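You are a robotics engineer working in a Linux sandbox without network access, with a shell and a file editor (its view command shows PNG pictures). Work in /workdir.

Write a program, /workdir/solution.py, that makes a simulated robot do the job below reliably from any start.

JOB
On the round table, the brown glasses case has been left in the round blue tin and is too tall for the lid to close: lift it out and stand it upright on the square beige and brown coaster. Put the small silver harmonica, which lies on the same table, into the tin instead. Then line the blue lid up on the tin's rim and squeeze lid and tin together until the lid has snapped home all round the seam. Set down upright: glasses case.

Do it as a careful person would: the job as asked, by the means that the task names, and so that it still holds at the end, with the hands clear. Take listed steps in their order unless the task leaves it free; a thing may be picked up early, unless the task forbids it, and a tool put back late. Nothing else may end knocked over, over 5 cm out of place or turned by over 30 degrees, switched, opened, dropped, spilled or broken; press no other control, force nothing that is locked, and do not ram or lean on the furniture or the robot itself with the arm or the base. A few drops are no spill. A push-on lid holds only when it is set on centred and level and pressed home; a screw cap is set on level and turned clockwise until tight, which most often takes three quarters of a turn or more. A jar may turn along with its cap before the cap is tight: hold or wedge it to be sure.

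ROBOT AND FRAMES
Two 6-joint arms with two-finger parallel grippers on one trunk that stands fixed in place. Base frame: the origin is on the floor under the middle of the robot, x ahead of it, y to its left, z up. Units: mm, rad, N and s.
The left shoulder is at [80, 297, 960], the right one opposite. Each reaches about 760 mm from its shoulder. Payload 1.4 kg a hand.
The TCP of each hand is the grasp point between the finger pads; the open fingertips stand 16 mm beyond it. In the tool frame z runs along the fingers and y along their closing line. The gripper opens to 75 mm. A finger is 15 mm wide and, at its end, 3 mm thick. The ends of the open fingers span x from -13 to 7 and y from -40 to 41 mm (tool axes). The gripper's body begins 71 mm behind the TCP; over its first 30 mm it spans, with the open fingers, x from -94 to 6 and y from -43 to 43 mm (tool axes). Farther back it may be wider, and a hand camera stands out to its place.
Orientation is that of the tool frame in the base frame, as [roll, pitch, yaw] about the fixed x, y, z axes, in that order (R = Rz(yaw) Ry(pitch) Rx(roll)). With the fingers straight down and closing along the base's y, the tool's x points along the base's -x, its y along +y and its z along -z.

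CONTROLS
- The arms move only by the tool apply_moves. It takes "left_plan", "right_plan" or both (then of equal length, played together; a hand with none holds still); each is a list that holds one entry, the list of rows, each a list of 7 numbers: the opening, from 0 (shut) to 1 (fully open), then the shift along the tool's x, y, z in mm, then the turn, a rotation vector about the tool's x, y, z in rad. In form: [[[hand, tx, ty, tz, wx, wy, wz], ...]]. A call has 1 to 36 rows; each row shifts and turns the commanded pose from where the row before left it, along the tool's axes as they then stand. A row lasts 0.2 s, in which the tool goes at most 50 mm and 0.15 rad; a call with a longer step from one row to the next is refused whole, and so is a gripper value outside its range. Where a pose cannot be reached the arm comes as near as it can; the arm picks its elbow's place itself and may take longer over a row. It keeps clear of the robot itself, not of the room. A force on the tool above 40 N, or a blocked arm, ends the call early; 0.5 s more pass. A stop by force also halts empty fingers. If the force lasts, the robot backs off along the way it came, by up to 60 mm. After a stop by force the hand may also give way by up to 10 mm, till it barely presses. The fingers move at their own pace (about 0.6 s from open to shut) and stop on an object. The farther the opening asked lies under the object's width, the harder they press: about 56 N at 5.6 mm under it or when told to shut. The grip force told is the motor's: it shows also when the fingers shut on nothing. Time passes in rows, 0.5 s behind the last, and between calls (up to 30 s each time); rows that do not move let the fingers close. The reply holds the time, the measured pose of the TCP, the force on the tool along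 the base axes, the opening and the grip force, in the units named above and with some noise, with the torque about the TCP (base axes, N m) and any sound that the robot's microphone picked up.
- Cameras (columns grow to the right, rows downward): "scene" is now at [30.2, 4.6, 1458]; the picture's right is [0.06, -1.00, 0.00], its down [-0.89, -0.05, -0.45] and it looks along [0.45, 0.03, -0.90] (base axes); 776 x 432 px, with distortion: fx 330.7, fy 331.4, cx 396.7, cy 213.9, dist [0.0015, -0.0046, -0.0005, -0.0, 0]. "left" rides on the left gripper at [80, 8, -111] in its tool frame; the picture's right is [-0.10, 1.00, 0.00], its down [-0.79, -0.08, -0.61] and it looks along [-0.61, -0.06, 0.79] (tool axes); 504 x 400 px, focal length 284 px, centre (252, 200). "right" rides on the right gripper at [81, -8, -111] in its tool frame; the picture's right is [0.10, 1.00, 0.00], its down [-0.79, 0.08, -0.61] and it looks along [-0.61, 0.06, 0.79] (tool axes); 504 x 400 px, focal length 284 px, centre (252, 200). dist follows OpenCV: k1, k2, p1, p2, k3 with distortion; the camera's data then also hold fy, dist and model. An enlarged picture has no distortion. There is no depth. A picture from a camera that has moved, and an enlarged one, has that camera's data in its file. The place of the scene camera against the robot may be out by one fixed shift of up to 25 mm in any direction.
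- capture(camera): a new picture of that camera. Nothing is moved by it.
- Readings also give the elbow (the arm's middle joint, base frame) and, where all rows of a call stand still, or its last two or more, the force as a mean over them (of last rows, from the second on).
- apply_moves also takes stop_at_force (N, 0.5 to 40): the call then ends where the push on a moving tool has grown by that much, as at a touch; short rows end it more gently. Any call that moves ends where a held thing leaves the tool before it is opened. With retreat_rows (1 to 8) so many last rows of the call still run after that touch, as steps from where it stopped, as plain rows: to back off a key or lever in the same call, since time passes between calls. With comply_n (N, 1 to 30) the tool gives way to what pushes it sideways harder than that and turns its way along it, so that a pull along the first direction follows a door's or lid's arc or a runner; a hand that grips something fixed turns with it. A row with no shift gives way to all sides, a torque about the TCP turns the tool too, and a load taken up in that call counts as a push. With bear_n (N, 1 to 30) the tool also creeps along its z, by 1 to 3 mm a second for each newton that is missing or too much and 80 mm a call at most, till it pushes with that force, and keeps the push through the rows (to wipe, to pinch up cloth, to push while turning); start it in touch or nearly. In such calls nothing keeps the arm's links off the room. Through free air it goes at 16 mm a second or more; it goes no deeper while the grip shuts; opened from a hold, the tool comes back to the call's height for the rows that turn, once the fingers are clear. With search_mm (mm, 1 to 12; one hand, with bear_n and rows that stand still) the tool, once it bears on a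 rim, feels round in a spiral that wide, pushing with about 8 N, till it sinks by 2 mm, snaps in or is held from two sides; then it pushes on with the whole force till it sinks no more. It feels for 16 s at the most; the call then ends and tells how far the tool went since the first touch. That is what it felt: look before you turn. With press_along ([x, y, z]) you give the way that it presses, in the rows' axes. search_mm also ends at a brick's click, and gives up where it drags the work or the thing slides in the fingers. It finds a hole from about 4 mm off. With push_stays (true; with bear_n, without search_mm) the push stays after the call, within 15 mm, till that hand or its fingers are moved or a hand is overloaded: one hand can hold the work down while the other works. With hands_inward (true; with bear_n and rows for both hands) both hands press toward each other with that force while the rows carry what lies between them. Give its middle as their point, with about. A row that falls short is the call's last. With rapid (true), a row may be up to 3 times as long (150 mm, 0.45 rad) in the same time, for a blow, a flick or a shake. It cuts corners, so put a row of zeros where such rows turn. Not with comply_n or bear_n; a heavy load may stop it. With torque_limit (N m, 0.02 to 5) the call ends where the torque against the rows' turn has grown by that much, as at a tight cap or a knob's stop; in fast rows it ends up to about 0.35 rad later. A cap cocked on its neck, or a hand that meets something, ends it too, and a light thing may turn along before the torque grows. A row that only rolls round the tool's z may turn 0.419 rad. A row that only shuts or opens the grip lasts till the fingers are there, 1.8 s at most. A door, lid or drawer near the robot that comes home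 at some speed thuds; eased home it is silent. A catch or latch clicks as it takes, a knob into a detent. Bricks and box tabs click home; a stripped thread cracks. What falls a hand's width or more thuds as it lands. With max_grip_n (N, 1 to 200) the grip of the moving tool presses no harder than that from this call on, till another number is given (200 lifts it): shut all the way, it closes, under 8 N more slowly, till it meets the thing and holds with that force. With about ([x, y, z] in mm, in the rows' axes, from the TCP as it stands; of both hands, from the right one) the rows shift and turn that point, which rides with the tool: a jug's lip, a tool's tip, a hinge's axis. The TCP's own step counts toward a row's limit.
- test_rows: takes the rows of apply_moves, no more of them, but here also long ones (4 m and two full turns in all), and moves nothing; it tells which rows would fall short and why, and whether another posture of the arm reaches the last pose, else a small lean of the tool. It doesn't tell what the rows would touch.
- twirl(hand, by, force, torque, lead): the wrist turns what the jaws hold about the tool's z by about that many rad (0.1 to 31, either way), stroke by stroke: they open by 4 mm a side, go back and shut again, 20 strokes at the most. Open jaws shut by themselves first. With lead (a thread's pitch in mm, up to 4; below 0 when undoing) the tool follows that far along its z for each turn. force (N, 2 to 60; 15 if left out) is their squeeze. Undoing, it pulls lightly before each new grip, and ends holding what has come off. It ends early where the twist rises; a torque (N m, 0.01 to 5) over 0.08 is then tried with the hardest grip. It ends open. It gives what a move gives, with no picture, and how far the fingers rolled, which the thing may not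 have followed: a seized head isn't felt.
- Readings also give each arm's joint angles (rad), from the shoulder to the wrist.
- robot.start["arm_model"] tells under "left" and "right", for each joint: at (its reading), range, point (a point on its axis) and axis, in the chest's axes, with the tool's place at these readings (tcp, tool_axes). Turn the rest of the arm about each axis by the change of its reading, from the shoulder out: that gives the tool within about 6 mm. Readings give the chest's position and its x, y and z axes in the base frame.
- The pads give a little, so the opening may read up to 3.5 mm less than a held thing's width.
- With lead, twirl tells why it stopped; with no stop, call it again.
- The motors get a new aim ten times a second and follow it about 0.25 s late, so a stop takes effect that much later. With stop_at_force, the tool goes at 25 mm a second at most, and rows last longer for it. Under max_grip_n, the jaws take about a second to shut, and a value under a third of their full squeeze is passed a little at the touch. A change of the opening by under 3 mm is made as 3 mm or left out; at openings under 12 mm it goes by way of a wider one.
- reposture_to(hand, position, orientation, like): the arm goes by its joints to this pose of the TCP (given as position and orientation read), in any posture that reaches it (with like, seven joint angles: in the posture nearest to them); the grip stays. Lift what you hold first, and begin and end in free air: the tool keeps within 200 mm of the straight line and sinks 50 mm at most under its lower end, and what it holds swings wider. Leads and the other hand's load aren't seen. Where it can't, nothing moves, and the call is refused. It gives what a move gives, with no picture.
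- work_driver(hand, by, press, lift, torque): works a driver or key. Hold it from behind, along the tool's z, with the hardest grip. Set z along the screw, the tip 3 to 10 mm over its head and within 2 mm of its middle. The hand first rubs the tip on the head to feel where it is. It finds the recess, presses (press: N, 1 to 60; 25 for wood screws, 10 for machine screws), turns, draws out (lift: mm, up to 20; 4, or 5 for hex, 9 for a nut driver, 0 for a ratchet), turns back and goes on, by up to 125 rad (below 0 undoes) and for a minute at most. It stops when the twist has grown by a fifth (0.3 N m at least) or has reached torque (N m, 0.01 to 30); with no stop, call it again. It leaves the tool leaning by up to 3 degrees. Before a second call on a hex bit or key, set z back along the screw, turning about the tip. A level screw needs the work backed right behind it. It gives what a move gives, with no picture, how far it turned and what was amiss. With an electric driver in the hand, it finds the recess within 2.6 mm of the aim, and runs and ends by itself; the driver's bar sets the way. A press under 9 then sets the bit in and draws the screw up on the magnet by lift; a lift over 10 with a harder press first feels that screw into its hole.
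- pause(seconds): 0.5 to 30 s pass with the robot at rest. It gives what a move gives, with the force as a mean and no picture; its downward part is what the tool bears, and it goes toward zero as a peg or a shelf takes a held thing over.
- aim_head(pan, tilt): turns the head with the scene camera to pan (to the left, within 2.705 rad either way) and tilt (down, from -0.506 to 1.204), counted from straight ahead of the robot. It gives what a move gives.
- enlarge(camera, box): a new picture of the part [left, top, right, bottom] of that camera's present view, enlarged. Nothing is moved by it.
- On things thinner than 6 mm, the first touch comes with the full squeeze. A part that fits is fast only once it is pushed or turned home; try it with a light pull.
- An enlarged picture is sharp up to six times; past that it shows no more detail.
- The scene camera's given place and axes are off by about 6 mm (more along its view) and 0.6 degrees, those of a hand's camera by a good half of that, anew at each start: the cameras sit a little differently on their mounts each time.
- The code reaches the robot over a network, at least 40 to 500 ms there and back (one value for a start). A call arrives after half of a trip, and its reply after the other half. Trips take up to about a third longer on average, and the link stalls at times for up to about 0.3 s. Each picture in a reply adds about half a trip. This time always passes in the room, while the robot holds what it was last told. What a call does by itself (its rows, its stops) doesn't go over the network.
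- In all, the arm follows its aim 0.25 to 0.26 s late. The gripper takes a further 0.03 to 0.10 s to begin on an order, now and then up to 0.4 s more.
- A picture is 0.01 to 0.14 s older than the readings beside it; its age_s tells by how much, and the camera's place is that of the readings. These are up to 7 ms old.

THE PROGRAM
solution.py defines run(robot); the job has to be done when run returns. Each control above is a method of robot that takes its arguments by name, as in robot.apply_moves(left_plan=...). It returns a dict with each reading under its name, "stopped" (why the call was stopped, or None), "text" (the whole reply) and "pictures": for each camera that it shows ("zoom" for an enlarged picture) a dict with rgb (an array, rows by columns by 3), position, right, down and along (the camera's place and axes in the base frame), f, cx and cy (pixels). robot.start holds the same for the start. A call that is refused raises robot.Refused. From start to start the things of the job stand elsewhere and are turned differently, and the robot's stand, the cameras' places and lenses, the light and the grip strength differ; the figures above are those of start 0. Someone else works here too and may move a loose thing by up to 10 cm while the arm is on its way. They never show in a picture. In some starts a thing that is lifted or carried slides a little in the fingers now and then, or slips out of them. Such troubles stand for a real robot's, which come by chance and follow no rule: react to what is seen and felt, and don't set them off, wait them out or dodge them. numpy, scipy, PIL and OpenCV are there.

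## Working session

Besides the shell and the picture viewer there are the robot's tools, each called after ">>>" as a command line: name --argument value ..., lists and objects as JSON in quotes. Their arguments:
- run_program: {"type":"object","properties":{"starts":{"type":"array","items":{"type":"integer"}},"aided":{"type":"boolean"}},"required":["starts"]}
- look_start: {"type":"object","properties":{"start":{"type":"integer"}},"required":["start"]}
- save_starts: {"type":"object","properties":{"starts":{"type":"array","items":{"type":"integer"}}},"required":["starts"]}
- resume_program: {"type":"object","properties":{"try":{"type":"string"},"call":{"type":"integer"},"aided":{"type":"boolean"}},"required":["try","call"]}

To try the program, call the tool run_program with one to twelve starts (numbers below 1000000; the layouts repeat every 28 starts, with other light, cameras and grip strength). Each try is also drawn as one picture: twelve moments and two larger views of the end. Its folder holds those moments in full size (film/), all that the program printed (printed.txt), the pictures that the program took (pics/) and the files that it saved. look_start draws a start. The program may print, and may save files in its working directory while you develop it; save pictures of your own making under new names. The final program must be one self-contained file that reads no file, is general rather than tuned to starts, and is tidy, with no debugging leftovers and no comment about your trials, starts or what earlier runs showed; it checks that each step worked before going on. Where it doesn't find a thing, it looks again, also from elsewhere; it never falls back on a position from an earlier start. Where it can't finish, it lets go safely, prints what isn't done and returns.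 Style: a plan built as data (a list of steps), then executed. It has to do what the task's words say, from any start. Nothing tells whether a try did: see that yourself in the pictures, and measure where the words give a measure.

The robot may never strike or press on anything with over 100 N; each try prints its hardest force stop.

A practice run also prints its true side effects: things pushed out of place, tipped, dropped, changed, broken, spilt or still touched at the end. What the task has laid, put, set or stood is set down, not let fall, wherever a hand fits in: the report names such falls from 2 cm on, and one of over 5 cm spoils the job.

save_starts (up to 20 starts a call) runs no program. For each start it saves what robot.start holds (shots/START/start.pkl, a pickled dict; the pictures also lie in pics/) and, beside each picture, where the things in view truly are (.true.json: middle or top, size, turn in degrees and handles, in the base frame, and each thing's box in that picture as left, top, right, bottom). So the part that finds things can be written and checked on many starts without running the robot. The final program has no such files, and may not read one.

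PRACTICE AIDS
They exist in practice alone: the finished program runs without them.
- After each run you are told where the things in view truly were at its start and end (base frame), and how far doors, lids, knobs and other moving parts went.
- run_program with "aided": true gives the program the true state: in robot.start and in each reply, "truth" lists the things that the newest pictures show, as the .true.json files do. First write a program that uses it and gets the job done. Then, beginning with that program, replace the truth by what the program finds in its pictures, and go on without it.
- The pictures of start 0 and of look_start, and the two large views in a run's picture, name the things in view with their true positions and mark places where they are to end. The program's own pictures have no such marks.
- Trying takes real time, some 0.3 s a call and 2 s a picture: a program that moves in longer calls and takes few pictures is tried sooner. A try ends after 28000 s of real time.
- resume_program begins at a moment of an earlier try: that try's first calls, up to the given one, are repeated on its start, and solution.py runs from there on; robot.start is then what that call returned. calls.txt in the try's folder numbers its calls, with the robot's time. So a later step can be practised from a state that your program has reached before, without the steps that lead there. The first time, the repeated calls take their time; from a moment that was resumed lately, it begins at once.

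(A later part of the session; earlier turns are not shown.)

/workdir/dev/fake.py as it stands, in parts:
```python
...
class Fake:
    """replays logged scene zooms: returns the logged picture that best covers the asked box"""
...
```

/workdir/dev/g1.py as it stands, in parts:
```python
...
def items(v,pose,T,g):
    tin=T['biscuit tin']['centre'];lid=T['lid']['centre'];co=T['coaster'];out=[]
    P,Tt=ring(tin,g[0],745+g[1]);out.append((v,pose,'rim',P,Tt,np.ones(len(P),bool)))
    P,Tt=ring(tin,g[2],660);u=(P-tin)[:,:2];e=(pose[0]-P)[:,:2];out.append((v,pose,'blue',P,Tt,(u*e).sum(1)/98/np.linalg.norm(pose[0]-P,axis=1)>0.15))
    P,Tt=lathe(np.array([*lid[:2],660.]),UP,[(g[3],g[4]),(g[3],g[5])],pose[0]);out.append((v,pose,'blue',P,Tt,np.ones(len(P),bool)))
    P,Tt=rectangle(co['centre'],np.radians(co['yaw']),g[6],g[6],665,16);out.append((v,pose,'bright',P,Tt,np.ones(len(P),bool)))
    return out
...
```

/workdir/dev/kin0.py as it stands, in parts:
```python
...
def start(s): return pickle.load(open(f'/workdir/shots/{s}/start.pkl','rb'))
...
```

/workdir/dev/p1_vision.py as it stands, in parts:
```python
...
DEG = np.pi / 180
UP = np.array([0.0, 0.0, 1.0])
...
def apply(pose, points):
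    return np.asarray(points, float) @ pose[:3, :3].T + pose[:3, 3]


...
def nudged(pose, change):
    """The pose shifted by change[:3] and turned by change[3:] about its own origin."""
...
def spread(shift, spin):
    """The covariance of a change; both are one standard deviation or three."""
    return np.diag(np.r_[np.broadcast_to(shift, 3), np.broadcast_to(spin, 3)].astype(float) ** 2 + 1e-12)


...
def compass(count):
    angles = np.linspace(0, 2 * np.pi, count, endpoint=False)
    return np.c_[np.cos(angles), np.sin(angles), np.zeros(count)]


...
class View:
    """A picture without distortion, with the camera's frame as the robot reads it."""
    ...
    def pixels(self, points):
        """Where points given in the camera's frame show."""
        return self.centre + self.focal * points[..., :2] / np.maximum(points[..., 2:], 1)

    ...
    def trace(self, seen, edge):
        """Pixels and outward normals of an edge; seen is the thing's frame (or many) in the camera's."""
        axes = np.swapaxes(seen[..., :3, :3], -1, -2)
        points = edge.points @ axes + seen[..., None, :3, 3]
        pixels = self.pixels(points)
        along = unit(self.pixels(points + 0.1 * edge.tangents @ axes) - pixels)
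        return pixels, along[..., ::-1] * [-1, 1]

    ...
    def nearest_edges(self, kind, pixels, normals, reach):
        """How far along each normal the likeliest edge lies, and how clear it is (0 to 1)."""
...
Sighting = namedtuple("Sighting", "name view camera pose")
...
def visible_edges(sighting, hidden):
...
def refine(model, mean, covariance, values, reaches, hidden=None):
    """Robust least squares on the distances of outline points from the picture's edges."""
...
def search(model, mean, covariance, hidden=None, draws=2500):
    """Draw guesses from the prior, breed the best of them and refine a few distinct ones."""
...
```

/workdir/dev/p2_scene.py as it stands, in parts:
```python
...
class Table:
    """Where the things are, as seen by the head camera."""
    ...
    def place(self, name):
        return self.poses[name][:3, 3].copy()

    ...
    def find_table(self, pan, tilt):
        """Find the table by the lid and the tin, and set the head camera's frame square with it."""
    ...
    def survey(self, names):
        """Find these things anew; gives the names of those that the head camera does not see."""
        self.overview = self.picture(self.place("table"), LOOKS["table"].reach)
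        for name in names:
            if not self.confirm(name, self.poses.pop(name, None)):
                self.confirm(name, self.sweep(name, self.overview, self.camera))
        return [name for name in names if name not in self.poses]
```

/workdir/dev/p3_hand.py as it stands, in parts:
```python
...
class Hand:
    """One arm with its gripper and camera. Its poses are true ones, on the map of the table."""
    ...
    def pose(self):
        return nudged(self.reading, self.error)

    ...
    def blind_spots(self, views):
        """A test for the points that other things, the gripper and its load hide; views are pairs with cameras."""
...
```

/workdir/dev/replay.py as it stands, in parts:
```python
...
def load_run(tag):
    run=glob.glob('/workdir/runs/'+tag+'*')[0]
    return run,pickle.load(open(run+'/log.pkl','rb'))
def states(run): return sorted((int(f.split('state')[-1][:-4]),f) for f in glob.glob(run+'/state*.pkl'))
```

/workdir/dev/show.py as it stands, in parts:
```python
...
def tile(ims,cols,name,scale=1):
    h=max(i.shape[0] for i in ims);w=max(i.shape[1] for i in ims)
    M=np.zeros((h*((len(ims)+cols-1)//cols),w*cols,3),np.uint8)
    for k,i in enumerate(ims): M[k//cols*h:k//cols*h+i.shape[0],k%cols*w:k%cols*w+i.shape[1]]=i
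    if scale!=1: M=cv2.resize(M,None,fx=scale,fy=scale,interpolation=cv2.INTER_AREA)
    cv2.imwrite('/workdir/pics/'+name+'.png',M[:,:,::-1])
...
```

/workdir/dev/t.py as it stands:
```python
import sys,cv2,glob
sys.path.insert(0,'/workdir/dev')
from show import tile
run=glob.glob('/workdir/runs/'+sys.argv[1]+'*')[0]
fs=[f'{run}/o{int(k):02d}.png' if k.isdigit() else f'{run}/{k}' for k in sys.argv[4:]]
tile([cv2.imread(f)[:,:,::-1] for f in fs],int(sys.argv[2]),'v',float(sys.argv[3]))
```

```bash
cd /workdir/dev && cat g7.py replay.py show.py; ls ../runs; grep -n "look#\|PICK\|SURVEY\|Trouble\|Next\|calib" ../runs/010_start0/printed.txt | head -50 | cut -c1-220; nproc
```

```text
exec(open('p1_vision.py').read()+open('p2_scene.py').read()+open('p3_hand.py').read())
from replay import *
import re
np.set_printoptions(precision=2,suppress=True,linewidth=170)
run,L=load_run('010');S=states(run)
poses,camera,lens,hs=pickle.load(open(S[1][1],'rb'))
T=Table.__new__(Table);T.poses=poses;T.camera=camera;poses.pop('harmonica')
errs=[np.array(l.split('err [')[1].split(']')[0].split(),float)*[1,1,1,DEG,DEG,DEG] for l in open(run+'/printed.txt') if l.startswith(' look#')]
ids=[int(l.split('#')[1].split()[0]) for l in open(run+'/printed.txt') if l.startswith(' look#')]
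V=[];k=0
for n,kw,r,_ in L:
    if n=='apply_moves': last=r
    if n=='capture':
        if ids[k] in (2,5,6,7,8,10,19,20,21,31,32,33,34,36,37,38,12,23):
            h=Hand.__new__(Hand);h.__dict__.update(hs[1]);h.table=T;h.reply=last;h.error=errs[k];h.load='harmonica' if h.gap<30 else None
            v=View(r['pictures']['right']);V.append((ids[k],h,v,h.blind_spots([(v,h.pose@h.mount)])))
        k+=1
def profile(p):
    R,zb,h0,H,pw,e=p
    r=np.r_[R-e,np.linspace(90,0,10)]
    return np.array([(R,zb),(R,h0-e),(R-0.3*e,h0-0.3*e)]+[(x,h0+(H-h0)*(1-(x/(R-e))**pw)) for x in r])
def cost(p,say=False):
    global LID_PROFILE
    LID_PROFILE=profile(p);tot=0
    for i,h,v,hid in V:
        rd=h.reading
        m=lambda x:[Sighting(n,v,nudged(rd,x)@h.mount,q) for n,q in poses.items()]
        f=refine(m,h.error,spread(5,1.5*DEG),h.error,(8,5,3),hid);c=0;N=0
        for s in m(f.values):
            if s.name=='table': continue
            for e in visible_edges(s,hid):
                px,nn=v.trace(inv(s.camera)@s.pose,e);o,cl=v.nearest_edges(e.kind,px,nn,10);c+=np.sum(np.log1p((o/1.0)**2)*(cl>0.3)+2*(cl<=0.3));N+=len(o)
        tot+=c/N
        if say: print(i,round(c/N,2),f.matched.get('lid'),f.visible.get('lid'),f.values[:3])
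    return tot/len(V)
p=np.array([100.7,1.4,13.5,19.,2.,2.]);best=cost(p);print(best)
for it,sc in enumerate((2,1,1,0.5)):
    for j,st in enumerate((0.3,0.5,0.5,0.7,0.3,0.7)):
        for sg in (1,-1):
            while True:
                q=p.copy();q[j]+=sg*st*sc;c=cost(q) if q[5]>=0 and q[4]>0.5 else 9
                if c<best: p,best=q,c
                else: break
    print(p,best,flush=True)
cost(p,True);print(profile(p).T)
# offline: rebuild (view, reading, state) for each hand capture in a run
import pickle,glob,os
def load_run(tag):
    run=glob.glob('/workdir/runs/'+tag+'*')[0]
    return run,pickle.load(open(run+'/log.pkl','rb'))
def states(run): return sorted((int(f.split('state')[-1][:-4]),f) for f in glob.glob(run+'/state*.pkl'))
import pickle,sys,cv2,numpy as np
def tile(ims,cols,name,scale=1):
    h=max(i.shape[0] for i in ims);w=max(i.shape[1] for i in ims)
    M=np.zeros((h*((len(ims)+cols-1)//cols),w*cols,3),np.uint8)
    for k,i in enumerate(ims): M[k//cols*h:k//cols*h+i.shape[0],k%cols*w:k%cols*w+i.shape[1]]=i
    if scale!=1: M=cv2.resize(M,None,fx=scale,fy=scale,interpolation=cv2.INTER_AREA)
    cv2.imwrite('/workdir/pics/'+name+'.png',M[:,:,::-1])
if __name__=='__main__':
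    L=pickle.load(open(f'/workdir/runs/{sys.argv[1]}/log.pkl','rb'))
    if len(sys.argv)==2:
        for i,l in enumerate(L): print(i,l['tag'],l['cam'],l['pic']['rgb'].shape,l['pic']['f'])
    else: tile([L[int(i)]['pic']['rgb'] for i in sys.argv[3:]],int(sys.argv[2]),'v')
003_start3
004_start3
005_start0
005_start1
005_start12
005_start19
005_start2
005_start21
005_start5
005_start6
005_start8
005_start9
006_start1
007_start1
008_start1
009_start1
010_start0
1:SURVEY#1 tin [484.4 234.1 669.5] lid [ -37.7 -210.5    0. ] -0 coa [ 136.1 -108.7    0. ] 1 cas [1.5 1.  4. ] 91 har [ 149.8 -275.7    0. ] 11 missing []
3:Next: bring the harmonica within reach of the hand at the tin
4:PICK harmonica right cost 118 gap 58.0 [600.2 -48.3 689.1  11.1  35.    0. ] off [-34.6   0.   19.5] goal [ -0. -58.  18.] 0 strain [480.1   0.2]
5:    calibrated True [-5.9  4.2  7.1 -0.1 -0.   0. ]
6: look#2 r [371.6 -61.8 920.5  38.5 -12.6  -0.1] err [14.2 -9.6 11.7 -4.1  4.3 -0.9] sd [2.7 2.3 1.5] lid60/60 coa35/40 cas7/7 tab36/36 tin27/28
7: look#3 r [579.6 -46.3 820.8  13.1  30.9   0.7] err [ 8.1 -3.3 -4.1 -2.3  5.8 -0.1] sd [2.4 1.6 2. ] tab16/33 coa40/40 har33/33
8: look#4 r [600.  -48.2 715.4  11.2  35.2  -0.2] err [ 9.1 -4.6 -3.5 -2.4  5.4  1.1] sd [1.6 1.2 0.9] tab18/26 lid9/9 har28/36 coa22/22
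9: look#5 r [601.6 -47.7 689.9  11.2  35.1  -0.1] err [ 9.8 -5.  -3.1 -2.2  5.2  1.4] sd [1.5 1.1 0.6] tab15/23 lid10/10 har24/36 coa21/22
11: look#6 r [426.7 -44.7 820.6  -1.5  35.5  -1.8] err [ 16.6 -12.9  -3.7  -4.    5.5   0. ] sd [2.3 1.8 1. ] tab20/30 tin15/24 lid32/32 coa40/40
12: look#7 r [424.7 -27.5 764.9  -1.3  37.8   0.7] err [ 16.9 -13.8  -3.8  -3.8   5.1  -0.9] sd [1.9 1.6 0.7] tab20/28 tin20/22 lid22/26 coa40/40
13: look#8 r [419.9 -28.4 753.7   0.4  35.7   0.3] err [ 16.4 -12.4  -3.   -3.6   5.1  -0.5] sd [1.7 1.5 0.6] tab22/27 tin21/23 lid22/27 coa40/40
14: look#9 r [424.9 -27.6 757.2   0.5  35.7   0.1] err [ 16.2 -11.7  -3.3  -3.8   5.1  -0.3] sd [1.5 1.4 0.6] tab21/27 tin21/23 lid22/27 coa40/40
15: look#10 r [422.1 -29.2 726.6   0.2  34.9  -0.4] err [ 15.8 -11.4  -1.7  -3.7   5.4  -0.6] sd [1.7 1.5 0.7] tab22/27 tin14/20 lid8/28 coa27/36
16:Trouble: the lid is not where it was
17:SURVEY#11 tin [484.4 234.1 669.5] lid [ -37.8 -210.5    0. ] -0 coa [ 136.1 -108.7    0. ] 1 cas [1.6 1.  4. ] 91 har [ 151. -268.    0.] 13 missing []
19:Next: bring the harmonica within reach of the hand at the tin
20:PICK harmonica right cost 118 gap 58.0 [601.7 -41.8 689.1  13.2  35.    0. ] off [-34.6   0.   19.5] goal [ -0. -58.  18.] 0 strain [475.    0.2]
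21: look#12 r [349.6 -57.3 927.   39.2  -9.1  -0.4] err [ 14.7 -10.2  11.6  -4.4   4.7  -0.7] sd [2.4 2.4 1.4] lid65/65 coa40/40 cas14/14 tab34/36 tin34/37
22: look#13 r [588.4 -28.5 852.5  14.9  34.5   1.9] err [ 5.2 -4.1 -5.9 -2.3  5.3 -0.2] sd [3.2 1.8 2.2] tab18/35 coa30/30 har19/19
23: look#14 r [604.2 -42.4 716.1  13.8  34.5  -0. ] err [ 8.4 -5.  -3.9 -2.4  5.3  1.1] sd [1.6 1.2 0.9] tab19/26 lid8/8 har32/36 coa24/24
24: look#15 r [607.5 -42.7 695.7  12.9  35.9   0.1] err [ 9.8 -6.8 -3.4 -2.4  5.2  1.2] sd [1.4 1.1 0.7] tab16/24 lid9/9 har25/36 coa22/22
25: look#16 r [604.8 -44.3 688.1  13.6  35.2  -0.3] err [10.5 -8.2 -3.2 -2.5  5.2  1.3] sd [1.3 1.1 0.6] tab17/23 lid9/9 har22/36 coa22/23
26: look#17 r [604.7 -43.8 688.2  14.3  35.1  -0.4] err [10.9 -8.9 -3.2 -2.5  5.2  1.3] sd [1.2 1.  0.5] tab16/24 lid9/9 har23/36 coa22/23
27: look#18 r [604.7 -43.2 688.1  14.7  35.   -0.5] err [10.9 -9.4 -3.5 -2.6  5.2  1.3] sd [1.2 1.  0.5] tab18/24 lid9/9 har23/36 coa22/23
29: look#19 r [419.8 -34.8 799.4  -1.6  36.2  -1.3] err [ 14.2 -13.1  -5.5  -3.8   4.7  -0.7] sd [2.3 1.8 0.9] tab17/28 tin22/25 lid35/35 coa33/40
30: look#20 r [419.6 -27.  764.5  -1.1  36.6   0.9] err [ 14.1 -12.   -4.4  -3.7   4.6  -1.1] sd [1.9 1.6 0.7] tab21/28 tin22/24 lid25/28 coa31/40
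31: look#21 r [413.9 -31.2 720.5   0.2  33.8  -0.3] err [ 14.9 -11.3  -1.4  -3.5   5.4  -0.9] sd [1.8 1.7 0.7] tab20/26 tin15/21 lid15/26 coa23/31
32:Trouble: the lid is not where it was
33:SURVEY#22 tin [484.4 234.1 669.5] lid [ -37.7 -210.5    0. ] -0 coa [ 136.1 -108.7    0. ] 1 cas [1.5 1.1 4. ] 92 har [ 152.2 -261.1    0. ] 17 missing []
35:Next: bring the harmonica within reach of the hand at the tin
36:PICK harmonica right cost 118 gap 58.0 [603.5 -37.3 689.1  17.3  35.    0. ] off [-34.6   0.   19.5] goal [ -0. -58.  18.] 0 strain [478.    0.2]
37: look#23 r [348.4 -57.5 926.5  39.3  -9.   -0.5] err [ 15.5 -11.1  11.7  -4.4   4.7  -0.8] sd [2.4 2.4 1.4] lid65/65 coa40/40 cas14/14 tab35/36 tin33/36
38: look#24 r [591.3 -27.7 852.6  19.4  33.9   2. ] err [ 7.1 -3.8 -5.3 -2.4  6.   0.2] sd [2.7 1.7 2. ] tab18/35 tin2/2 har20/20 coa35/35
39: look#25 r [610.5 -36.1 718.6  17.9  35.2  -0.1] err [ 9.3 -4.5 -3.7 -2.3  5.3  1.2] sd [1.5 1.2 0.9] tab17/26 lid7/7 har34/36 coa27/27
40: look#26 r [605.2 -39.9 709.4  16.9  34.5  -0.4] err [ 9.2 -5.7 -4.5 -2.5  5.4  1.3] sd [1.2 1.  0.7] tab14/25 lid10/10 har32/36 coa26/26
41: look#27 r [604.5 -38.7 709.5  16.6  34.8  -0.2] err [ 9.9 -7.4 -5.2 -2.6  5.3  1.3] sd [1.2 1.  0.7] tab17/26 lid10/10 har33/36 coa26/26
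42: look#28 r [604.1 -35.  716.9  17.   35.3   0. ] err [10.3 -8.  -5.3 -2.7  5.4  1.2] sd [1.1 1.  0.7] tab17/26 lid9/9 har33/36 coa27/28
43: look#29 r [609.5 -32.4 708.5  16.9  36.4   0.3] err [10.9 -8.1 -4.1 -2.6  5.5  1.2] sd [1.2 1.  0.7] tab13/25 lid8/8 har30/36 coa26/26
44: look#30 r [606.1 -34.3 689.5  17.   35.3   0.1] err [10.4 -7.3 -4.1 -2.6  5.3  1.4] sd [1.3 1.1 0.6] tab15/23 lid10/10 har24/36 coa24/26
46: look#31 r [419.8 -38.5 791.7  -1.5  36.   -1.3] err [ 14.8 -12.8  -4.6  -3.9   5.   -0.7] sd [2.4 1.8 1. ] tab18/29 tin16/24 lid35/35 coa40/40
47: look#32 r [422.3 -27.4 764.1  -1.3  37.    0.8] err [ 15.4 -12.6  -4.1  -3.9   4.8  -1.1] sd [1.9 1.6 0.7] tab21/28 tin19/22 lid25/27 coa37/40
48: look#33 r [415.5 -28.9 748.9   0.3  34.8   0.1] err [ 14.4 -11.7  -3.6  -3.7   4.9  -1. ] sd [1.7 1.5 0.6] tab22/27 tin20/24 lid21/28 coa34/40
49: look#34 r [421.6 -24.3 753.6   0.4  35.3   0.6] err [ 14.9 -11.3  -3.1  -3.7   5.   -0.9] sd [1.5 1.4 0.6] tab22/27 tin23/24 lid22/28 coa38/40
50: look#35 r [421.7 -25.7 753.5   0.5  35.1   0.4] err [ 14.9 -11.   -3.   -3.7   5.   -0.8] sd [1.4 1.3 0.6] tab22/27 tin24/24 lid22/28 coa37/40
51: look#36 r [420.4 -29.9 723.2  -0.5  34.9  -0.2] err [ 13.9 -10.4  -1.7  -3.5   5.1  -1.2] sd [1.7 1.5 0.7] tab20/25 tin15/19 lid18/28 coa26/36
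52: look#37 r [423.6 -30.1 721.3  -0.5  35.3  -0.5] err [13.3 -9.9 -2.2 -3.7  5.1 -1.3] sd [1.6 1.4 0.7] tab21/25 tin10/18 lid17/28 coa25/35
53: look#38 r [428.6 -28.  723.4  -0.1  35.5  -0.2] err [12.8 -9.5 -1.9 -3.8  5.1 -1.2] sd [1.6 1.4 0.6] tab20/25 tin11/19 lid19/27 coa24/34
54:SURVEY#39 tin [484.4 234.1 669.5] lid [ -37.8 -210.5    0. ] -0 coa [ 136.1 -108.7    0. ] 1 cas [1.5 1.  4. ] 92 har [ -17.3 -268.3   17. ] 4 missing []
56:Next: stand the glasses case on the coaster
57:PICK case left cost 45 gap 74.0 [485.8 239.1 732.4 -88.2  30.    0. ] off [ 4.  -0.  58.9] goal [0. 0. 5.] 180 strain [401.9   1.5]
2
```

```bash
cd /workdir/dev && python3 - <<'E'
import pickle,glob
for f in sorted(glob.glob('/workdir/shots/*/start.pkl'))[:40]:
    s=pickle.load(open(f,'rb'))
    print(f.split('/')[-2],[(k,round(p['f'],1),round(p['cx'],1),round(p['cy'],1),p['rgb'].shape[:2],'dist' in p) for k,p in s['pictures'].items()])
E
python3 t.py 010 2 1 2 5 7 10
```

```text
0 [('scene', 330.7, 396.7, 213.9, (432, 776), True), ('right', 284.0, 252.0, 200.0, (400, 504), False), ('left', 284.0, 252.0, 200.0, (400, 504), False)]
1 [('scene', 361.2, 396.7, 213.9, (432, 776), True), ('right', 284.0, 252.0, 200.0, (400, 504), False), ('left', 284.0, 252.0, 200.0, (400, 504), False)]
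10 [('scene', 286.4, 396.7, 213.9, (432, 776), True), ('right', 284.0, 252.0, 200.0, (400, 504), False), ('left', 284.0, 252.0, 200.0, (400, 504), False)]
11 [('scene', 334.2, 396.7, 213.9, (432, 776), True), ('right', 284.0, 252.0, 200.0, (400, 504), False), ('left', 284.0, 252.0, 200.0, (400, 504), False)]
12 [('scene', 327.3, 396.7, 213.9, (432, 776), True), ('right', 284.0, 252.0, 200.0, (400, 504), False), ('left', 284.0, 252.0, 200.0, (400, 504), False)]
13 [('scene', 351.9, 396.7, 213.9, (432, 776), True), ('right', 284.0, 252.0, 200.0, (400, 504), False), ('left', 284.0, 252.0, 200.0, (400, 504), False)]
14 [('scene', 337.5, 396.7, 213.9, (432, 776), True), ('right', 284.0, 252.0, 200.0, (400, 504), False), ('left', 284.0, 252.0, 200.0, (400, 504), False)]
15 [('scene', 307.3, 396.7, 213.9, (432, 776), True), ('right', 284.0, 252.0, 200.0, (400, 504), False), ('left', 284.0, 252.0, 200.0, (400, 504), False)]
16 [('scene', 346.6, 396.7, 213.9, (432, 776), True), ('right', 284.0, 252.0, 200.0, (400, 504), False), ('left', 284.0, 252.0, 200.0, (400, 504), False)]
17 [('scene', 278.8, 396.7, 213.9, (432, 776), True), ('right', 284.0, 252.0, 200.0, (400, 504), False), ('left', 284.0, 252.0, 200.0, (400, 504), False)]
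18 [('scene', 324.5, 396.7, 213.9, (432, 776), True), ('right', 284.0, 252.0, 200.0, (400, 504), False), ('left', 284.0, 252.0, 200.0, (400, 504), False)]
19 [('scene', 313.3, 396.7, 213.9, (432, 776), True), ('right', 284.0, 252.0, 200.0, (400, 504), False), ('left', 284.0, 252.0, 200.0, (400, 504), False)]
2 [('scene', 284.4, 396.7, 213.9, (432, 776), True), ('right', 284.0, 252.0, 200.0, (400, 504), False), ('left', 284.0, 252.0, 200.0, (400, 504), False)]
20 [('scene', 295.0, 396.7, 213.9, (432, 776), True), ('right', 284.0, 252.0, 200.0, (400, 504), False), ('left', 284.0, 252.0, 200.0, (400, 504), False)]
21 [('scene', 278.2, 396.7, 213.9, (432, 776), True), ('right', 284.0, 252.0, 200.0, (400, 504), False), ('left', 284.0, 252.0, 200.0, (400, 504), False)]
22 [('scene', 331.3, 396.7, 213.9, (432, 776), True), ('right', 284.0, 252.0, 200.0, (400, 504), False), ('left', 284.0, 252.0, 200.0, (400, 504), False)]
23 [('scene', 334.2, 396.7, 213.9, (432, 776), True), ('right', 284.0, 252.0, 200.0, (400, 504), False), ('left', 284.0, 252.0, 200.0, (400, 504), False)]
24 [('scene', 326.6, 396.7, 213.9, (432, 776), True), ('right', 284.0, 252.0, 200.0, (400, 504), False), ('left', 284.0, 252.0, 200.0, (400, 504), False)]
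25 [('scene', 329.6, 396.7, 213.9, (432, 776), True), ('right', 284.0, 252.0, 200.0, (400, 504), False), ('left', 284.0, 252.0, 200.0, (400, 504), False)]
26 [('scene', 332.5, 396.7, 213.9, (432, 776), True), ('right', 284.0, 252.0, 200.0, (400, 504), False), ('left', 284.0, 252.0, 200.0, (400, 504), False)]
27 [('scene', 287.8, 396.7, 213.9, (432, 776), True), ('right', 284.0, 252.0, 200.0, (400, 504), False), ('left', 284.0, 252.0, 200.0, (400, 504), False)]
3 [('scene', 349.1, 396.7, 213.9, (432, 776), True), ('right', 284.0, 252.0, 200.0, (400, 504), False), ('left', 284.0, 252.0, 200.0, (400, 504), False)]
4 [('scene', 322.1, 396.7, 213.9, (432, 776), True), ('right', 284.0, 252.0, 200.0, (400, 504), False), ('left', 284.0, 252.0, 200.0, (400, 504), False)]
5 [('scene', 365.5, 396.7, 213.9, (432, 776), True), ('right', 284.0, 252.0, 200.0, (400, 504), False), ('left', 284.0, 252.0, 200.0, (400, 504), False)]
6 [('scene', 331.4, 396.7, 213.9, (432, 776), True), ('right', 284.0, 252.0, 200.0, (400, 504), False), ('left', 284.0, 252.0, 200.0, (400, 504), False)]
7 [('scene', 338.2, 396.7, 213.9, (432, 776), True), ('right', 284.0, 252.0, 200.0, (400, 504), False), ('left', 284.0, 252.0, 200.0, (400, 504), False)]
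8 [('scene', 296.1, 396.7, 213.9, (432, 776), True), ('right', 284.0, 252.0, 200.0, (400, 504), False), ('left', 284.0, 252.0, 200.0, (400, 504), False)]
9 [('scene', 331.2, 396.7, 213.9, (432, 776), True), ('right', 284.0, 252.0, 200.0, (400, 504), False), ('left', 284.0, 252.0, 200.0, (400, 504), False)]
```

View /workdir/pics/v.png

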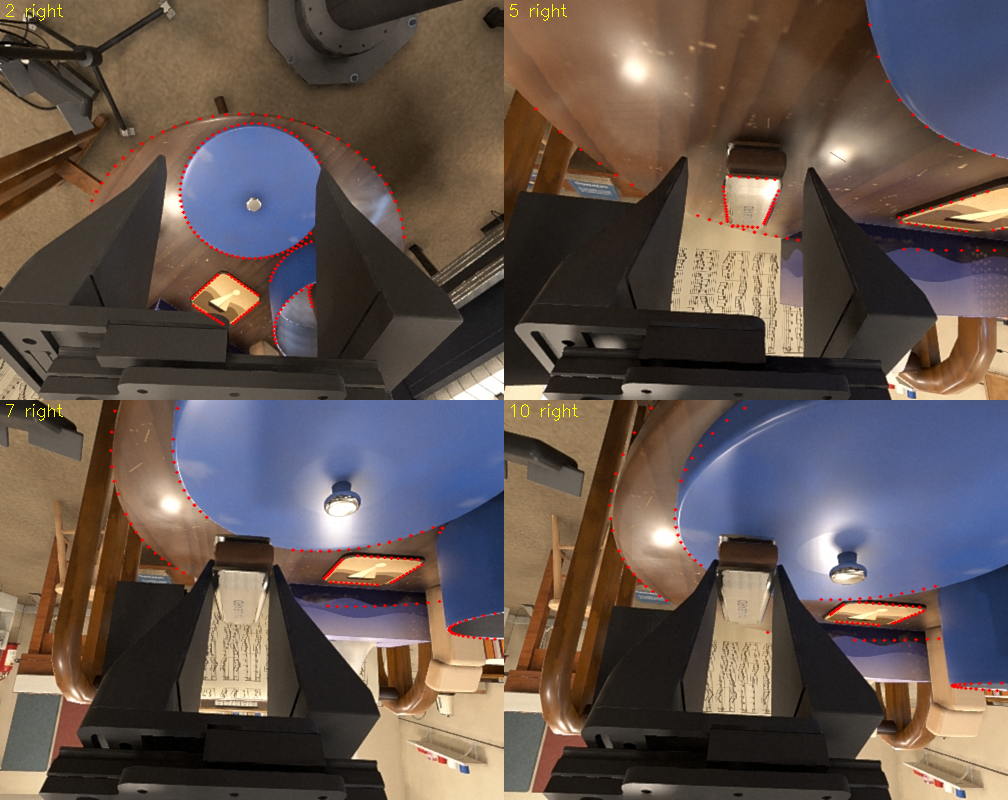

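```bash
cd /workdir/dev && cat > g8.py <<'E'
exec(open('p1_vision.py').read()+open('p2_scene.py').read()+open('p3_hand.py').read())
from replay import *
np.set_printoptions(precision=2,suppress=True,linewidth=170)
run,L=load_run('010');S=states(run)
poses,camera,lens,hs=pickle.load(open(S[1][1],'rb'))
T=Table.__new__(Table);T.poses=poses;T.camera=camera;poses.pop('harmonica')
print({k:v[:3,3] for k,v in poses.items()})
print({k:(v['centre'],v['yaw'],v['tilt']) for k,v in L[5][3].items()})
errs=[np.array(l.split('err [')[1].split(']')[0].split(),float)*[1,1,1,DEG,DEG,DEG] for l in open(run+'/printed.txt') if l.startswith(' look#')]
ids=[int(l.split('#')[1].split()[0]) for l in open(run+'/printed.txt') if l.startswith(' look#')]
V=[];k=0
for n,kw,r,_ in L:
    if n=='apply_moves': last=r
    if n=='capture':
        if k<len(ids) and ids[k] in (2,5,6,7,10,19,21,31,36,12,23):
            h=Hand.__new__(Hand);h.__dict__.update(hs[1]);h.table=T;h.reply=last;h.error=errs[k];h.load='harmonica' if h.gap<30 else None
            v=View(r['pictures']['right']);V.append((ids[k],h,v,h.blind_spots([(v,h.pose@h.mount)])))
        k+=1
def cost(f0,say=False):
    tot=0
    for i,h,v,hid in V:
        rd=h.reading;v.focal=f0
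        m=lambda x:[Sighting(n,v,nudged(rd,x)@h.mount,q) for n,q in poses.items() if n!='table']
        f=refine(m,h.error,spread(10,2.5*DEG),h.error,(16,12,8,5,3),hid);c=0;N=0
        for s in m(f.values):
            for e in visible_edges(s,hid):
                px,nn=v.trace(inv(s.camera)@s.pose,e);o,cl=v.nearest_edges(e.kind,px,nn,10);c+=np.sum(np.log1p((o/1.0)**2)*(cl>0.3)+2*(cl<=0.3));N+=len(o)
        tot+=c/N
        if say: print(i,round(c/N,2),{n:(f.matched[n],f.visible[n]) for n in f.visible},f.values[:3],np.degrees(f.values[3:]))
    return tot/len(V)
for f0 in (270,276,280,284,288,292,296,302): print(f0,cost(f0))
cost(284,True)
E
python3 g8.py
```

```text
{'table': array([563.93, 121.14, 669.52]), 'lid': array([446.64,  23.63, 669.52]), 'tin': array([484.41, 234.11, 669.52]), 'coaster': array([620.52, 125.44, 669.52]), 'case': array([485.97, 235.06, 673.52])}
{'glasses case': ([480.0, 230.0, 709.0], 90.0, 0), 'coaster': ([615.0, 120.0, 662.0], 90.0, 0), 'harmonica': ([627.0, -46.0, 670.0], -169.0, 0), 'biscuit tin': ([480.0, 230.0, 702.0], 90.0, 0), 'lid': ([440.0, 20.0, 677.0], 90.0, 0)}
270 0.7017242902037938
276 0.6788822251997373
280 0.6964095882711848
284 0.6887359961216624
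288 0.6900827170767873
292 0.684079720050822
296 0.6827679188763478
302 0.6741318014124779
2 0.44 {np.str_('lid'): (60, 60), np.str_('coaster'): (35, 40), np.str_('tin'): (26, 28), np.str_('case'): (7, 7)} [ 12.96 -13.35  12.12] [-3.5   4.22 -0.87]
5 0.46 {np.str_('lid'): (10, 10), np.str_('coaster'): (21, 22)} [ 9.5  -5.94 -2.22] [-2.4   5.16  1.78]
6 0.54 {np.str_('lid'): (34, 34), np.str_('coaster'): (21, 40), np.str_('tin'): (20, 25)} [ 10.25 -18.55  -4.51] [-3.2   5.1   0.09]
7 0.72 {np.str_('lid'): (11, 27), np.str_('coaster'): (30, 40), np.str_('tin'): (22, 23)} [ 16.47 -19.63  -4.32] [-3.2   5.33  0.19]
10 1.11 {np.str_('lid'): (15, 27), np.str_('coaster'): (18, 35), np.str_('tin'): (17, 22)} [ 15.68 -18.42  -3.94] [-2.63  5.83  0.96]
12 0.38 {np.str_('lid'): (64, 65), np.str_('coaster'): (40, 40), np.str_('tin'): (25, 38), np.str_('case'): (15, 15)} [ 13.33 -15.97   9.15] [-3.43  4.41 -0.51]
19 0.59 {np.str_('lid'): (33, 37), np.str_('coaster'): (22, 40), np.str_('tin'): (24, 25)} [ 11.54 -18.48  -4.52] [-3.3   5.12  0.  ]
21 1.13 {np.str_('lid'): (16, 27), np.str_('coaster'): (19, 31), np.str_('tin'): (14, 21)} [ 13.97 -17.73  -3.34] [-2.74  5.33 -0.28]
23 0.4 {np.str_('lid'): (64, 64), np.str_('coaster'): (40, 40), np.str_('tin'): (25, 37), np.str_('case'): (15, 15)} [ 13.81 -16.97   8.82] [-3.36  4.39 -0.7 ]
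31 0.67 {np.str_('lid'): (27, 31), np.str_('coaster'): (22, 40), np.str_('tin'): (22, 24)} [ 11.81 -18.42  -4.3 ] [-3.33  5.26 -0.01]
36 1.15 {np.str_('lid'): (13, 26), np.str_('coaster'): (19, 36), np.str_('tin'): (13, 21)} [ 13.03 -16.7   -2.4 ] [-3.01  4.98 -0.4 ]
```

```bash
cd /workdir/dev && cat > g9.py <<'E'
exec(open('g8.py').read().split('def cost')[0])
from show import tile
ims=[]
for i,h,v,hid in V:
    if i not in (10,):continue
    rd=h.reading
    for names in (('coaster','tin','table'),('lid','coaster')):
        m=lambda x:[Sighting(n,v,nudged(rd,x)@h.mount,q) for n,q in poses.items() if n in names]
        f=search(m,h.error,spread(6,1.5*DEG),hid);print(f.values[:3],np.degrees(f.values[3:]),f.matched,f.visible)
        cam=nudged(rd,f.values)@h.mount
        print('eye in lid',apply(inv(poses['lid']),cam[:3,3]))
        im=cv2.resize(v.rgb[:260,130:],None,fx=2.6,fy=2.6,interpolation=cv2.INTER_CUBIC)
        def dots(P,c):
            for u,w in v.pixels(apply(inv(cam),P)):
                if abs(u)<2000 and abs(w)<2000: cv2.circle(im,(int((u-130+.5)*2.6*4),int((w+.5)*2.6*4)),4,c,-1,cv2.LINE_AA,2)
        for r,z,c in ((100.7,0,(255,0,0)),(100.7,12.7,(0,255,0)),(10,31,(255,0,255)),(5,20,(255,255,0))):
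            dots(apply(poses['lid'],r*compass(120 if r>50 else 16)+z*UP),c)
        for s in m(f.values):
            if s.name!='lid':
                for e in visible_edges(s,None): dots(apply(s.pose,e.points),(0,255,255))
        ims.append(im)
tile(ims,1,'v')
E
python3 g9.py
```

```text
{'table': array([563.93, 121.14, 669.52]), 'lid': array([446.64,  23.63, 669.52]), 'tin': array([484.41, 234.11, 669.52]), 'coaster': array([620.52, 125.44, 669.52]), 'case': array([485.97, 235.06, 673.52])}
{'glasses case': ([480.0, 230.0, 709.0], 90.0, 0), 'coaster': ([615.0, 120.0, 662.0], 90.0, 0), 'harmonica': ([627.0, -46.0, 670.0], -169.0, 0), 'biscuit tin': ([480.0, 230.0, 702.0], 90.0, 0), 'lid': ([440.0, 20.0, 677.0], 90.0, 0)}
[ 15.44 -11.51  -1.24] [-3.82  5.37 -0.54] {np.str_('tin'): 14, np.str_('coaster'): 27, np.str_('table'): 22} {np.str_('tin'): 21, np.str_('coaster'): 36, np.str_('table'): 27}
eye in lid [-146.2   -57.49   98.27]
[ 16.82 -17.87  -4.68] [-4.14  4.77  2.51] {np.str_('lid'): 18, np.str_('coaster'): 21} {np.str_('lid'): 25, np.str_('coaster'): 32}
eye in lid [-144.76  -70.25   93.81]
```

View /workdir/pics/v.png

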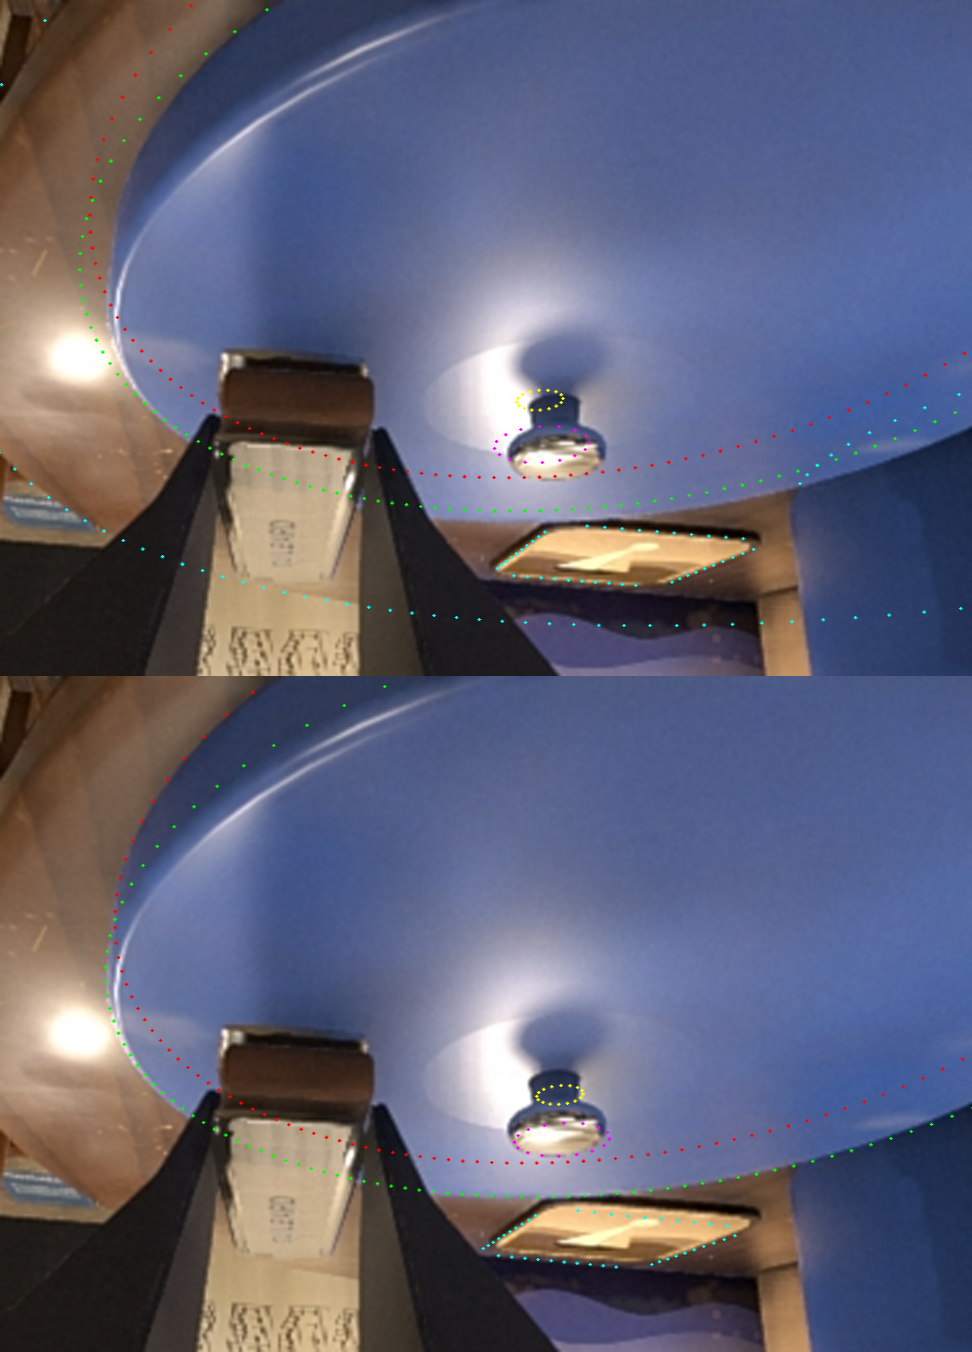

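```bash
cd /workdir/dev && cat > g10.py <<'E'
exec(open('g8.py').read().split('def cost')[0])
def profile(p):
    R,zb,h0,e,H=p
    a=np.linspace(0,np.pi/2,4)
    return np.array([(R,zb)]+[(R-e+e*np.cos(t),h0-e+e*np.sin(t)) for t in a]+[(x,h0+(H-h0)*(1-(x/(R-e))**2)) for x in (80,60,30)])
def cost(p,say=False):
    global LID_PROFILE
    LID_PROFILE=profile(p);tot=0
    for i,h,v,hid in V:
        rd=h.reading
        m=lambda x:[Sighting(n,v,nudged(rd,x)@h.mount,q) for n,q in poses.items() if n!='table']
        f=refine(m,h.error,spread(10,2.5*DEG),h.error,(20,16,12,8,5,3),hid);c=0;N=0
        for s in m(f.values):
            for e in visible_edges(s,hid):
                px,nn=v.trace(inv(s.camera)@s.pose,e);o,cl=v.nearest_edges(e.kind,px,nn,10);c+=np.sum(np.log1p((o/1.0)**2)*(cl>0.3)+2*(cl<=0.3));N+=len(o)
        tot+=c/N
        if say: print(i,round(c/N,2),{str(n):(f.matched[n],f.visible[n]) for n in f.visible},f.values[:3],np.degrees(f.values[3:]))
    return tot/len(V)
if __name__=='__main__':
  for h0 in (11,13,14.5,16,18):
    for e in (0.5,2,4):
        print(h0,e,[round(cost([100.7,zb,h0,e,h0+2]),3) for zb in (0,1.4,3)],flush=True)
E
python3 g10.py
```

```text
{'table': array([563.93, 121.14, 669.52]), 'lid': array([446.64,  23.63, 669.52]), 'tin': array([484.41, 234.11, 669.52]), 'coaster': array([620.52, 125.44, 669.52]), 'case': array([485.97, 235.06, 673.52])}
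{'glasses case': ([480.0, 230.0, 709.0], 90.0, 0), 'coaster': ([615.0, 120.0, 662.0], 90.0, 0), 'harmonica': ([627.0, -46.0, 670.0], -169.0, 0), 'biscuit tin': ([480.0, 230.0, 702.0], 90.0, 0), 'lid': ([440.0, 20.0, 677.0], 90.0, 0)}
11 0.5 [np.float64(0.851), np.float64(0.851), np.float64(0.858)]
11 2 [np.float64(0.892), np.float64(0.916), np.float64(0.914)]
11 4 [np.float64(0.993), np.float64(0.974), np.float64(1.001)]
13 0.5 [np.float64(0.679), np.float64(0.682), np.float64(0.671)]
13 2 [np.float64(0.722), np.float64(0.733), np.float64(0.721)]
13 4 [np.float64(0.804), np.float64(0.802), np.float64(0.807)]
14.5 0.5 [np.float64(0.538), np.float64(0.541), np.float64(0.548)]
14.5 2 [np.float64(0.588), np.float64(0.589), np.float64(0.59)]
14.5 4 [np.float64(0.657), np.float64(0.674), np.float64(0.665)]
16 0.5 [np.float64(0.45), np.float64(0.436), np.float64(0.429)]
16 2 [np.float64(0.481), np.float64(0.474), np.float64(0.46)]
16 4 [np.float64(0.527), np.float64(0.519), np.float64(0.527)]
18 0.5 [np.float64(0.458), np.float64(0.438), np.float64(0.425)]
18 2 [np.float64(0.425), np.float64(0.414), np.float64(0.412)]
18 4 [np.float64(0.43), np.float64(0.424), np.float64(0.413)]
```

```bash
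cd /workdir/dev && cat > g11.py <<'E'
__name__='x'
exec(open('g10.py').read())
p=np.array([100.7,2.,17.5,2.,19.]);best=cost(p);print(best)
for it,sc in enumerate((1.5,1,0.5)):
    for j,st in enumerate((0.3,0.7,0.5,0.7,0.7)):
        for sg in (1,-1):
            while True:
                q=p.copy();q[j]+=sg*st*sc;c=cost(q) if q[3]>=0 and q[4]>=q[2] else 9
                if c<best: p,best=q,c
                else: break
    print(p,best,flush=True)
cost(p,True);print(profile(p).T)
E
python3 g11.py; cat t3.py fake.py
```

```text
{'table': array([563.93, 121.14, 669.52]), 'lid': array([446.64,  23.63, 669.52]), 'tin': array([484.41, 234.11, 669.52]), 'coaster': array([620.52, 125.44, 669.52]), 'case': array([485.97, 235.06, 673.52])}
{'glasses case': ([480.0, 230.0, 709.0], 90.0, 0), 'coaster': ([615.0, 120.0, 662.0], 90.0, 0), 'harmonica': ([627.0, -46.0, 670.0], -169.0, 0), 'biscuit tin': ([480.0, 230.0, 702.0], 90.0, 0), 'lid': ([440.0, 20.0, 677.0], 90.0, 0)}
0.41925253175963567
[100.25   4.1   17.5    0.95  19.  ] 0.3949040284402409
[99.95  4.1  17.5   0.95 19.  ] 0.3880569291215085
[99.95  4.1  17.5   0.95 19.  ] 0.3880569291215085
2 0.3 {'lid': (60, 60), 'coaster': (35, 40), 'case': (7, 7), 'tin': (28, 28)} [ 13.34 -10.01  13.19] [-4.1   4.11 -0.96]
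5 0.22 {'lid': (10, 10), 'coaster': (21, 21)} [13.66 -1.77 -3.65] [-2.26  5.78  1.16]
6 0.26 {'lid': (32, 32), 'coaster': (40, 40), 'tin': (17, 23)} [ 18.73 -16.73  -3.49] [-3.39  5.78  0.62]
7 0.22 {'lid': (26, 26), 'coaster': (40, 40), 'tin': (23, 25)} [ 20.94 -19.51  -2.71] [-3.56  5.63  0.88]
10 0.76 {'lid': (25, 25), 'coaster': (25, 36), 'tin': (18, 22)} [ 15.97 -17.07  -1.67] [-3.55  5.33  0.45]
12 0.25 {'lid': (65, 65), 'coaster': (40, 40), 'case': (15, 15), 'tin': (33, 37)} [ 15.27 -11.64  13.5 ] [-4.36  4.69 -0.53]
19 0.29 {'lid': (34, 34), 'coaster': (40, 40), 'tin': (22, 25)} [ 18.53 -17.53  -3.01] [-3.62  5.59  0.62]
21 0.68 {'lid': (24, 25), 'coaster': (21, 31), 'tin': (16, 23)} [ 15.58 -17.16  -0.98] [-3.5   5.42  0.2 ]
23 0.25 {'lid': (65, 65), 'coaster': (40, 40), 'case': (15, 15), 'tin': (34, 37)} [ 16.13 -12.91  13.36] [-4.23  4.74 -0.7 ]
31 0.32 {'lid': (30, 30), 'coaster': (40, 40), 'tin': (22, 25)} [ 19.38 -17.98  -2.92] [-3.47  5.84  0.67]
36 0.72 {'lid': (25, 25), 'coaster': (25, 36), 'tin': (15, 21)} [ 15.64 -16.48  -0.76] [-3.53  5.14  0.17]
[[99.95 99.95 99.82 99.47 99.   80.   60.   30.  ]
 [ 4.1  16.55 17.03 17.37 17.5  18.02 18.45 18.86]]
exec(open('p1_vision.py').read()+open('p2_scene.py').read()+open('p3_hand.py').read()+open('p4_job.py').read())
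import glob,time
from fake import Fake
from show import tile
np.set_printoptions(precision=1,suppress=True,linewidth=170)
def vec(v): return np.r_[v[:3], np.degrees(v[3:])]
ims=[]
for f in sorted(glob.glob('../runs/005_*/log.pkl')):
    r=Fake(f[8:-8]);j=Job(r);t=j.table;t0=time.time();t.find_table(0,0);m=t.survey(THINGS);t.map_clutter();t1=time.time()
    im=t.overview.rgb.copy();im[np.abs(t.free_width)<2]=(0,255,0);ims.append(im[:,150:630])
    o=t.place('tin')-[*r.L[5]['T']['biscuit tin']['centre'][:2],660]
    for h in j.hands: h.error[:3]=o
    print(f[8:-8],m,round(t1-t0,1),j.harmonica_is_in_reach())
    def tr(name,way,lm):
        if way is None: print('   ',name,None);return
        print('   ',name,way.hand.side,round(way.cost),way.gap,vec(way.hand.coordinates(t.poses[name]@way.hold)),way.hold[0,3].round(),'->',vec(way.hand.coordinates(t.poses[lm]@way.goal@way.settled)),round(time.time()-t1,1));t.poses[name]=t.poses[lm]@way.goal
    j.transfer=tr;j.fetch_harmonica();j.stand_case();j.stow_harmonica();tr('lid',plan_transfer([j.left],'lid',t.poses['lid'],'tin',SEAT_GOALS),'tin')
tile(ims,5,'v',0.6)
import pickle,numpy as np,cv2
class Fake:
    """replays logged scene zooms: returns the logged picture that best covers the asked box"""
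    def __init__(s,run):
        s.L=pickle.load(open(f'/workdir/runs/{run}/log.pkl','rb'));s.start=pickle.load(open(f'/workdir/shots/{run.split("start")[1]}/start.pkl','rb'))
    def aim_head(s,**k): pass
    def enlarge(s,camera,box):
        b=np.array(box,float);Z=[l for l in s.L[:6] if l['box']]
        l=min(Z,key=lambda l:np.abs(np.array(l['box'])-b).sum());return {'pictures':{'zoom':l['pic']}}
```

```bash
cd /workdir/dev && cat > g12.py <<'E'
exec(open('p1_vision.py').read()+open('p2_scene.py').read())
import glob,time
from fake import Fake
np.set_printoptions(precision=2,suppress=True,linewidth=170)
F=[Fake(f[8:-8]) for f in sorted(glob.glob('../runs/005_*/log.pkl'))]
def test(prof,say=False):
    global LID_PROFILE
    LID_PROFILE=np.array(prof);out=[]
    for r in F:
        t=Table(r);t.find_table(0,0);t.survey(('lid','tin','coaster'));T=r.L[5]['T']
        P=np.array([t.place(n)[:2] for n in ('tin','lid','coaster')]);Q=np.array([T[n]['centre'][:2] for n in ('biscuit tin','lid','coaster')])
        p=(P[:,0]+1j*P[:,1]);q=Q[:,0]+1j*Q[:,1]
        p-=p[0];q-=q[0];rot=q[2]/p[2];d=p[1]*rot/abs(rot)-q[1]
        out.append([d.real,d.imag,abs(p[2])-abs(q[2]),abs(p[1])-abs(q[1]),abs(p[1]-p[2])-abs(q[1]-q[2]),t.level-660])
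    out=np.array(out)
    if say: print(out)
    print(prof,out.mean(0),out.std(0))
test([(100.7,1.4),(100.7,12.7),(29,20)],True)
test([(100.0,4.1),(100,16.5),(99,17.5),(29,19)],True)
test([(100.0,0),(100,16.5),(99,17.5),(29,19)])
test([(100.3,2),(100.3,15),(98,17.5),(29,19)])
E
python3 g12.py
```

```text
[[ 0.19 -0.07 -0.04  0.03 -0.15  8.78]
 [ 0.31 -0.3   0.26  0.24 -0.03 17.9 ]
 [ 0.42 -0.3   0.09  0.21 -0.18  9.48]
 [ 0.03 -0.08  0.11  0.08  0.06  3.56]
 [ 0.25 -0.34  0.4   0.29  0.1  -0.58]
 [ 0.17 -0.27  0.06  0.24  0.01 27.08]
 [ 0.15 -0.18  0.15  0.15  0.02 15.43]
 [ 0.04 -0.17  0.26  0.16  0.15 15.04]
 [ 0.13 -0.21  0.13  0.18  0.04 11.58]]
[(100.7, 1.4), (100.7, 12.7), (29, 20)] [ 0.19 -0.21  0.16  0.18  0.   12.03] [0.12 0.09 0.12 0.08 0.1  7.67]
[[-1.77  0.06 -0.13  0.27  1.46  9.3 ]
 [-1.45 -0.35  0.13  0.62  1.48 18.69]
 [-1.54 -0.15  0.01  0.44  1.42 10.08]
 [-1.71 -0.11 -0.04  0.43  1.52  4.29]
 [-1.28 -0.29  0.2   0.53  1.32  0.56]
 [-1.67 -0.1  -0.05  0.41  1.49 27.73]
 [-1.79 -0.2   0.08  0.53  1.68 16.  ]
 [-1.73  0.03  0.13  0.3   1.53 15.77]
 [-1.61  0.06 -0.02  0.25  1.36 12.43]]
[(100.0, 4.1), (100, 16.5), (99, 17.5), (29, 19)] [-1.62 -0.11  0.03  0.42  1.47 12.76] [0.16 0.14 0.1  0.12 0.1  7.59]
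[(100.0, 0), (100, 16.5), (99, 17.5), (29, 19)] [-0.85 -0.56  0.74  0.72  1.29  9.45] [0.15 0.09 0.12 0.07 0.11 7.58]
[(100.3, 2), (100.3, 15), (98, 17.5), (29, 19)] [-0.68 -0.28  0.38  0.4   0.86 11.52] [0.11 0.09 0.08 0.07 0.07 7.63]
```

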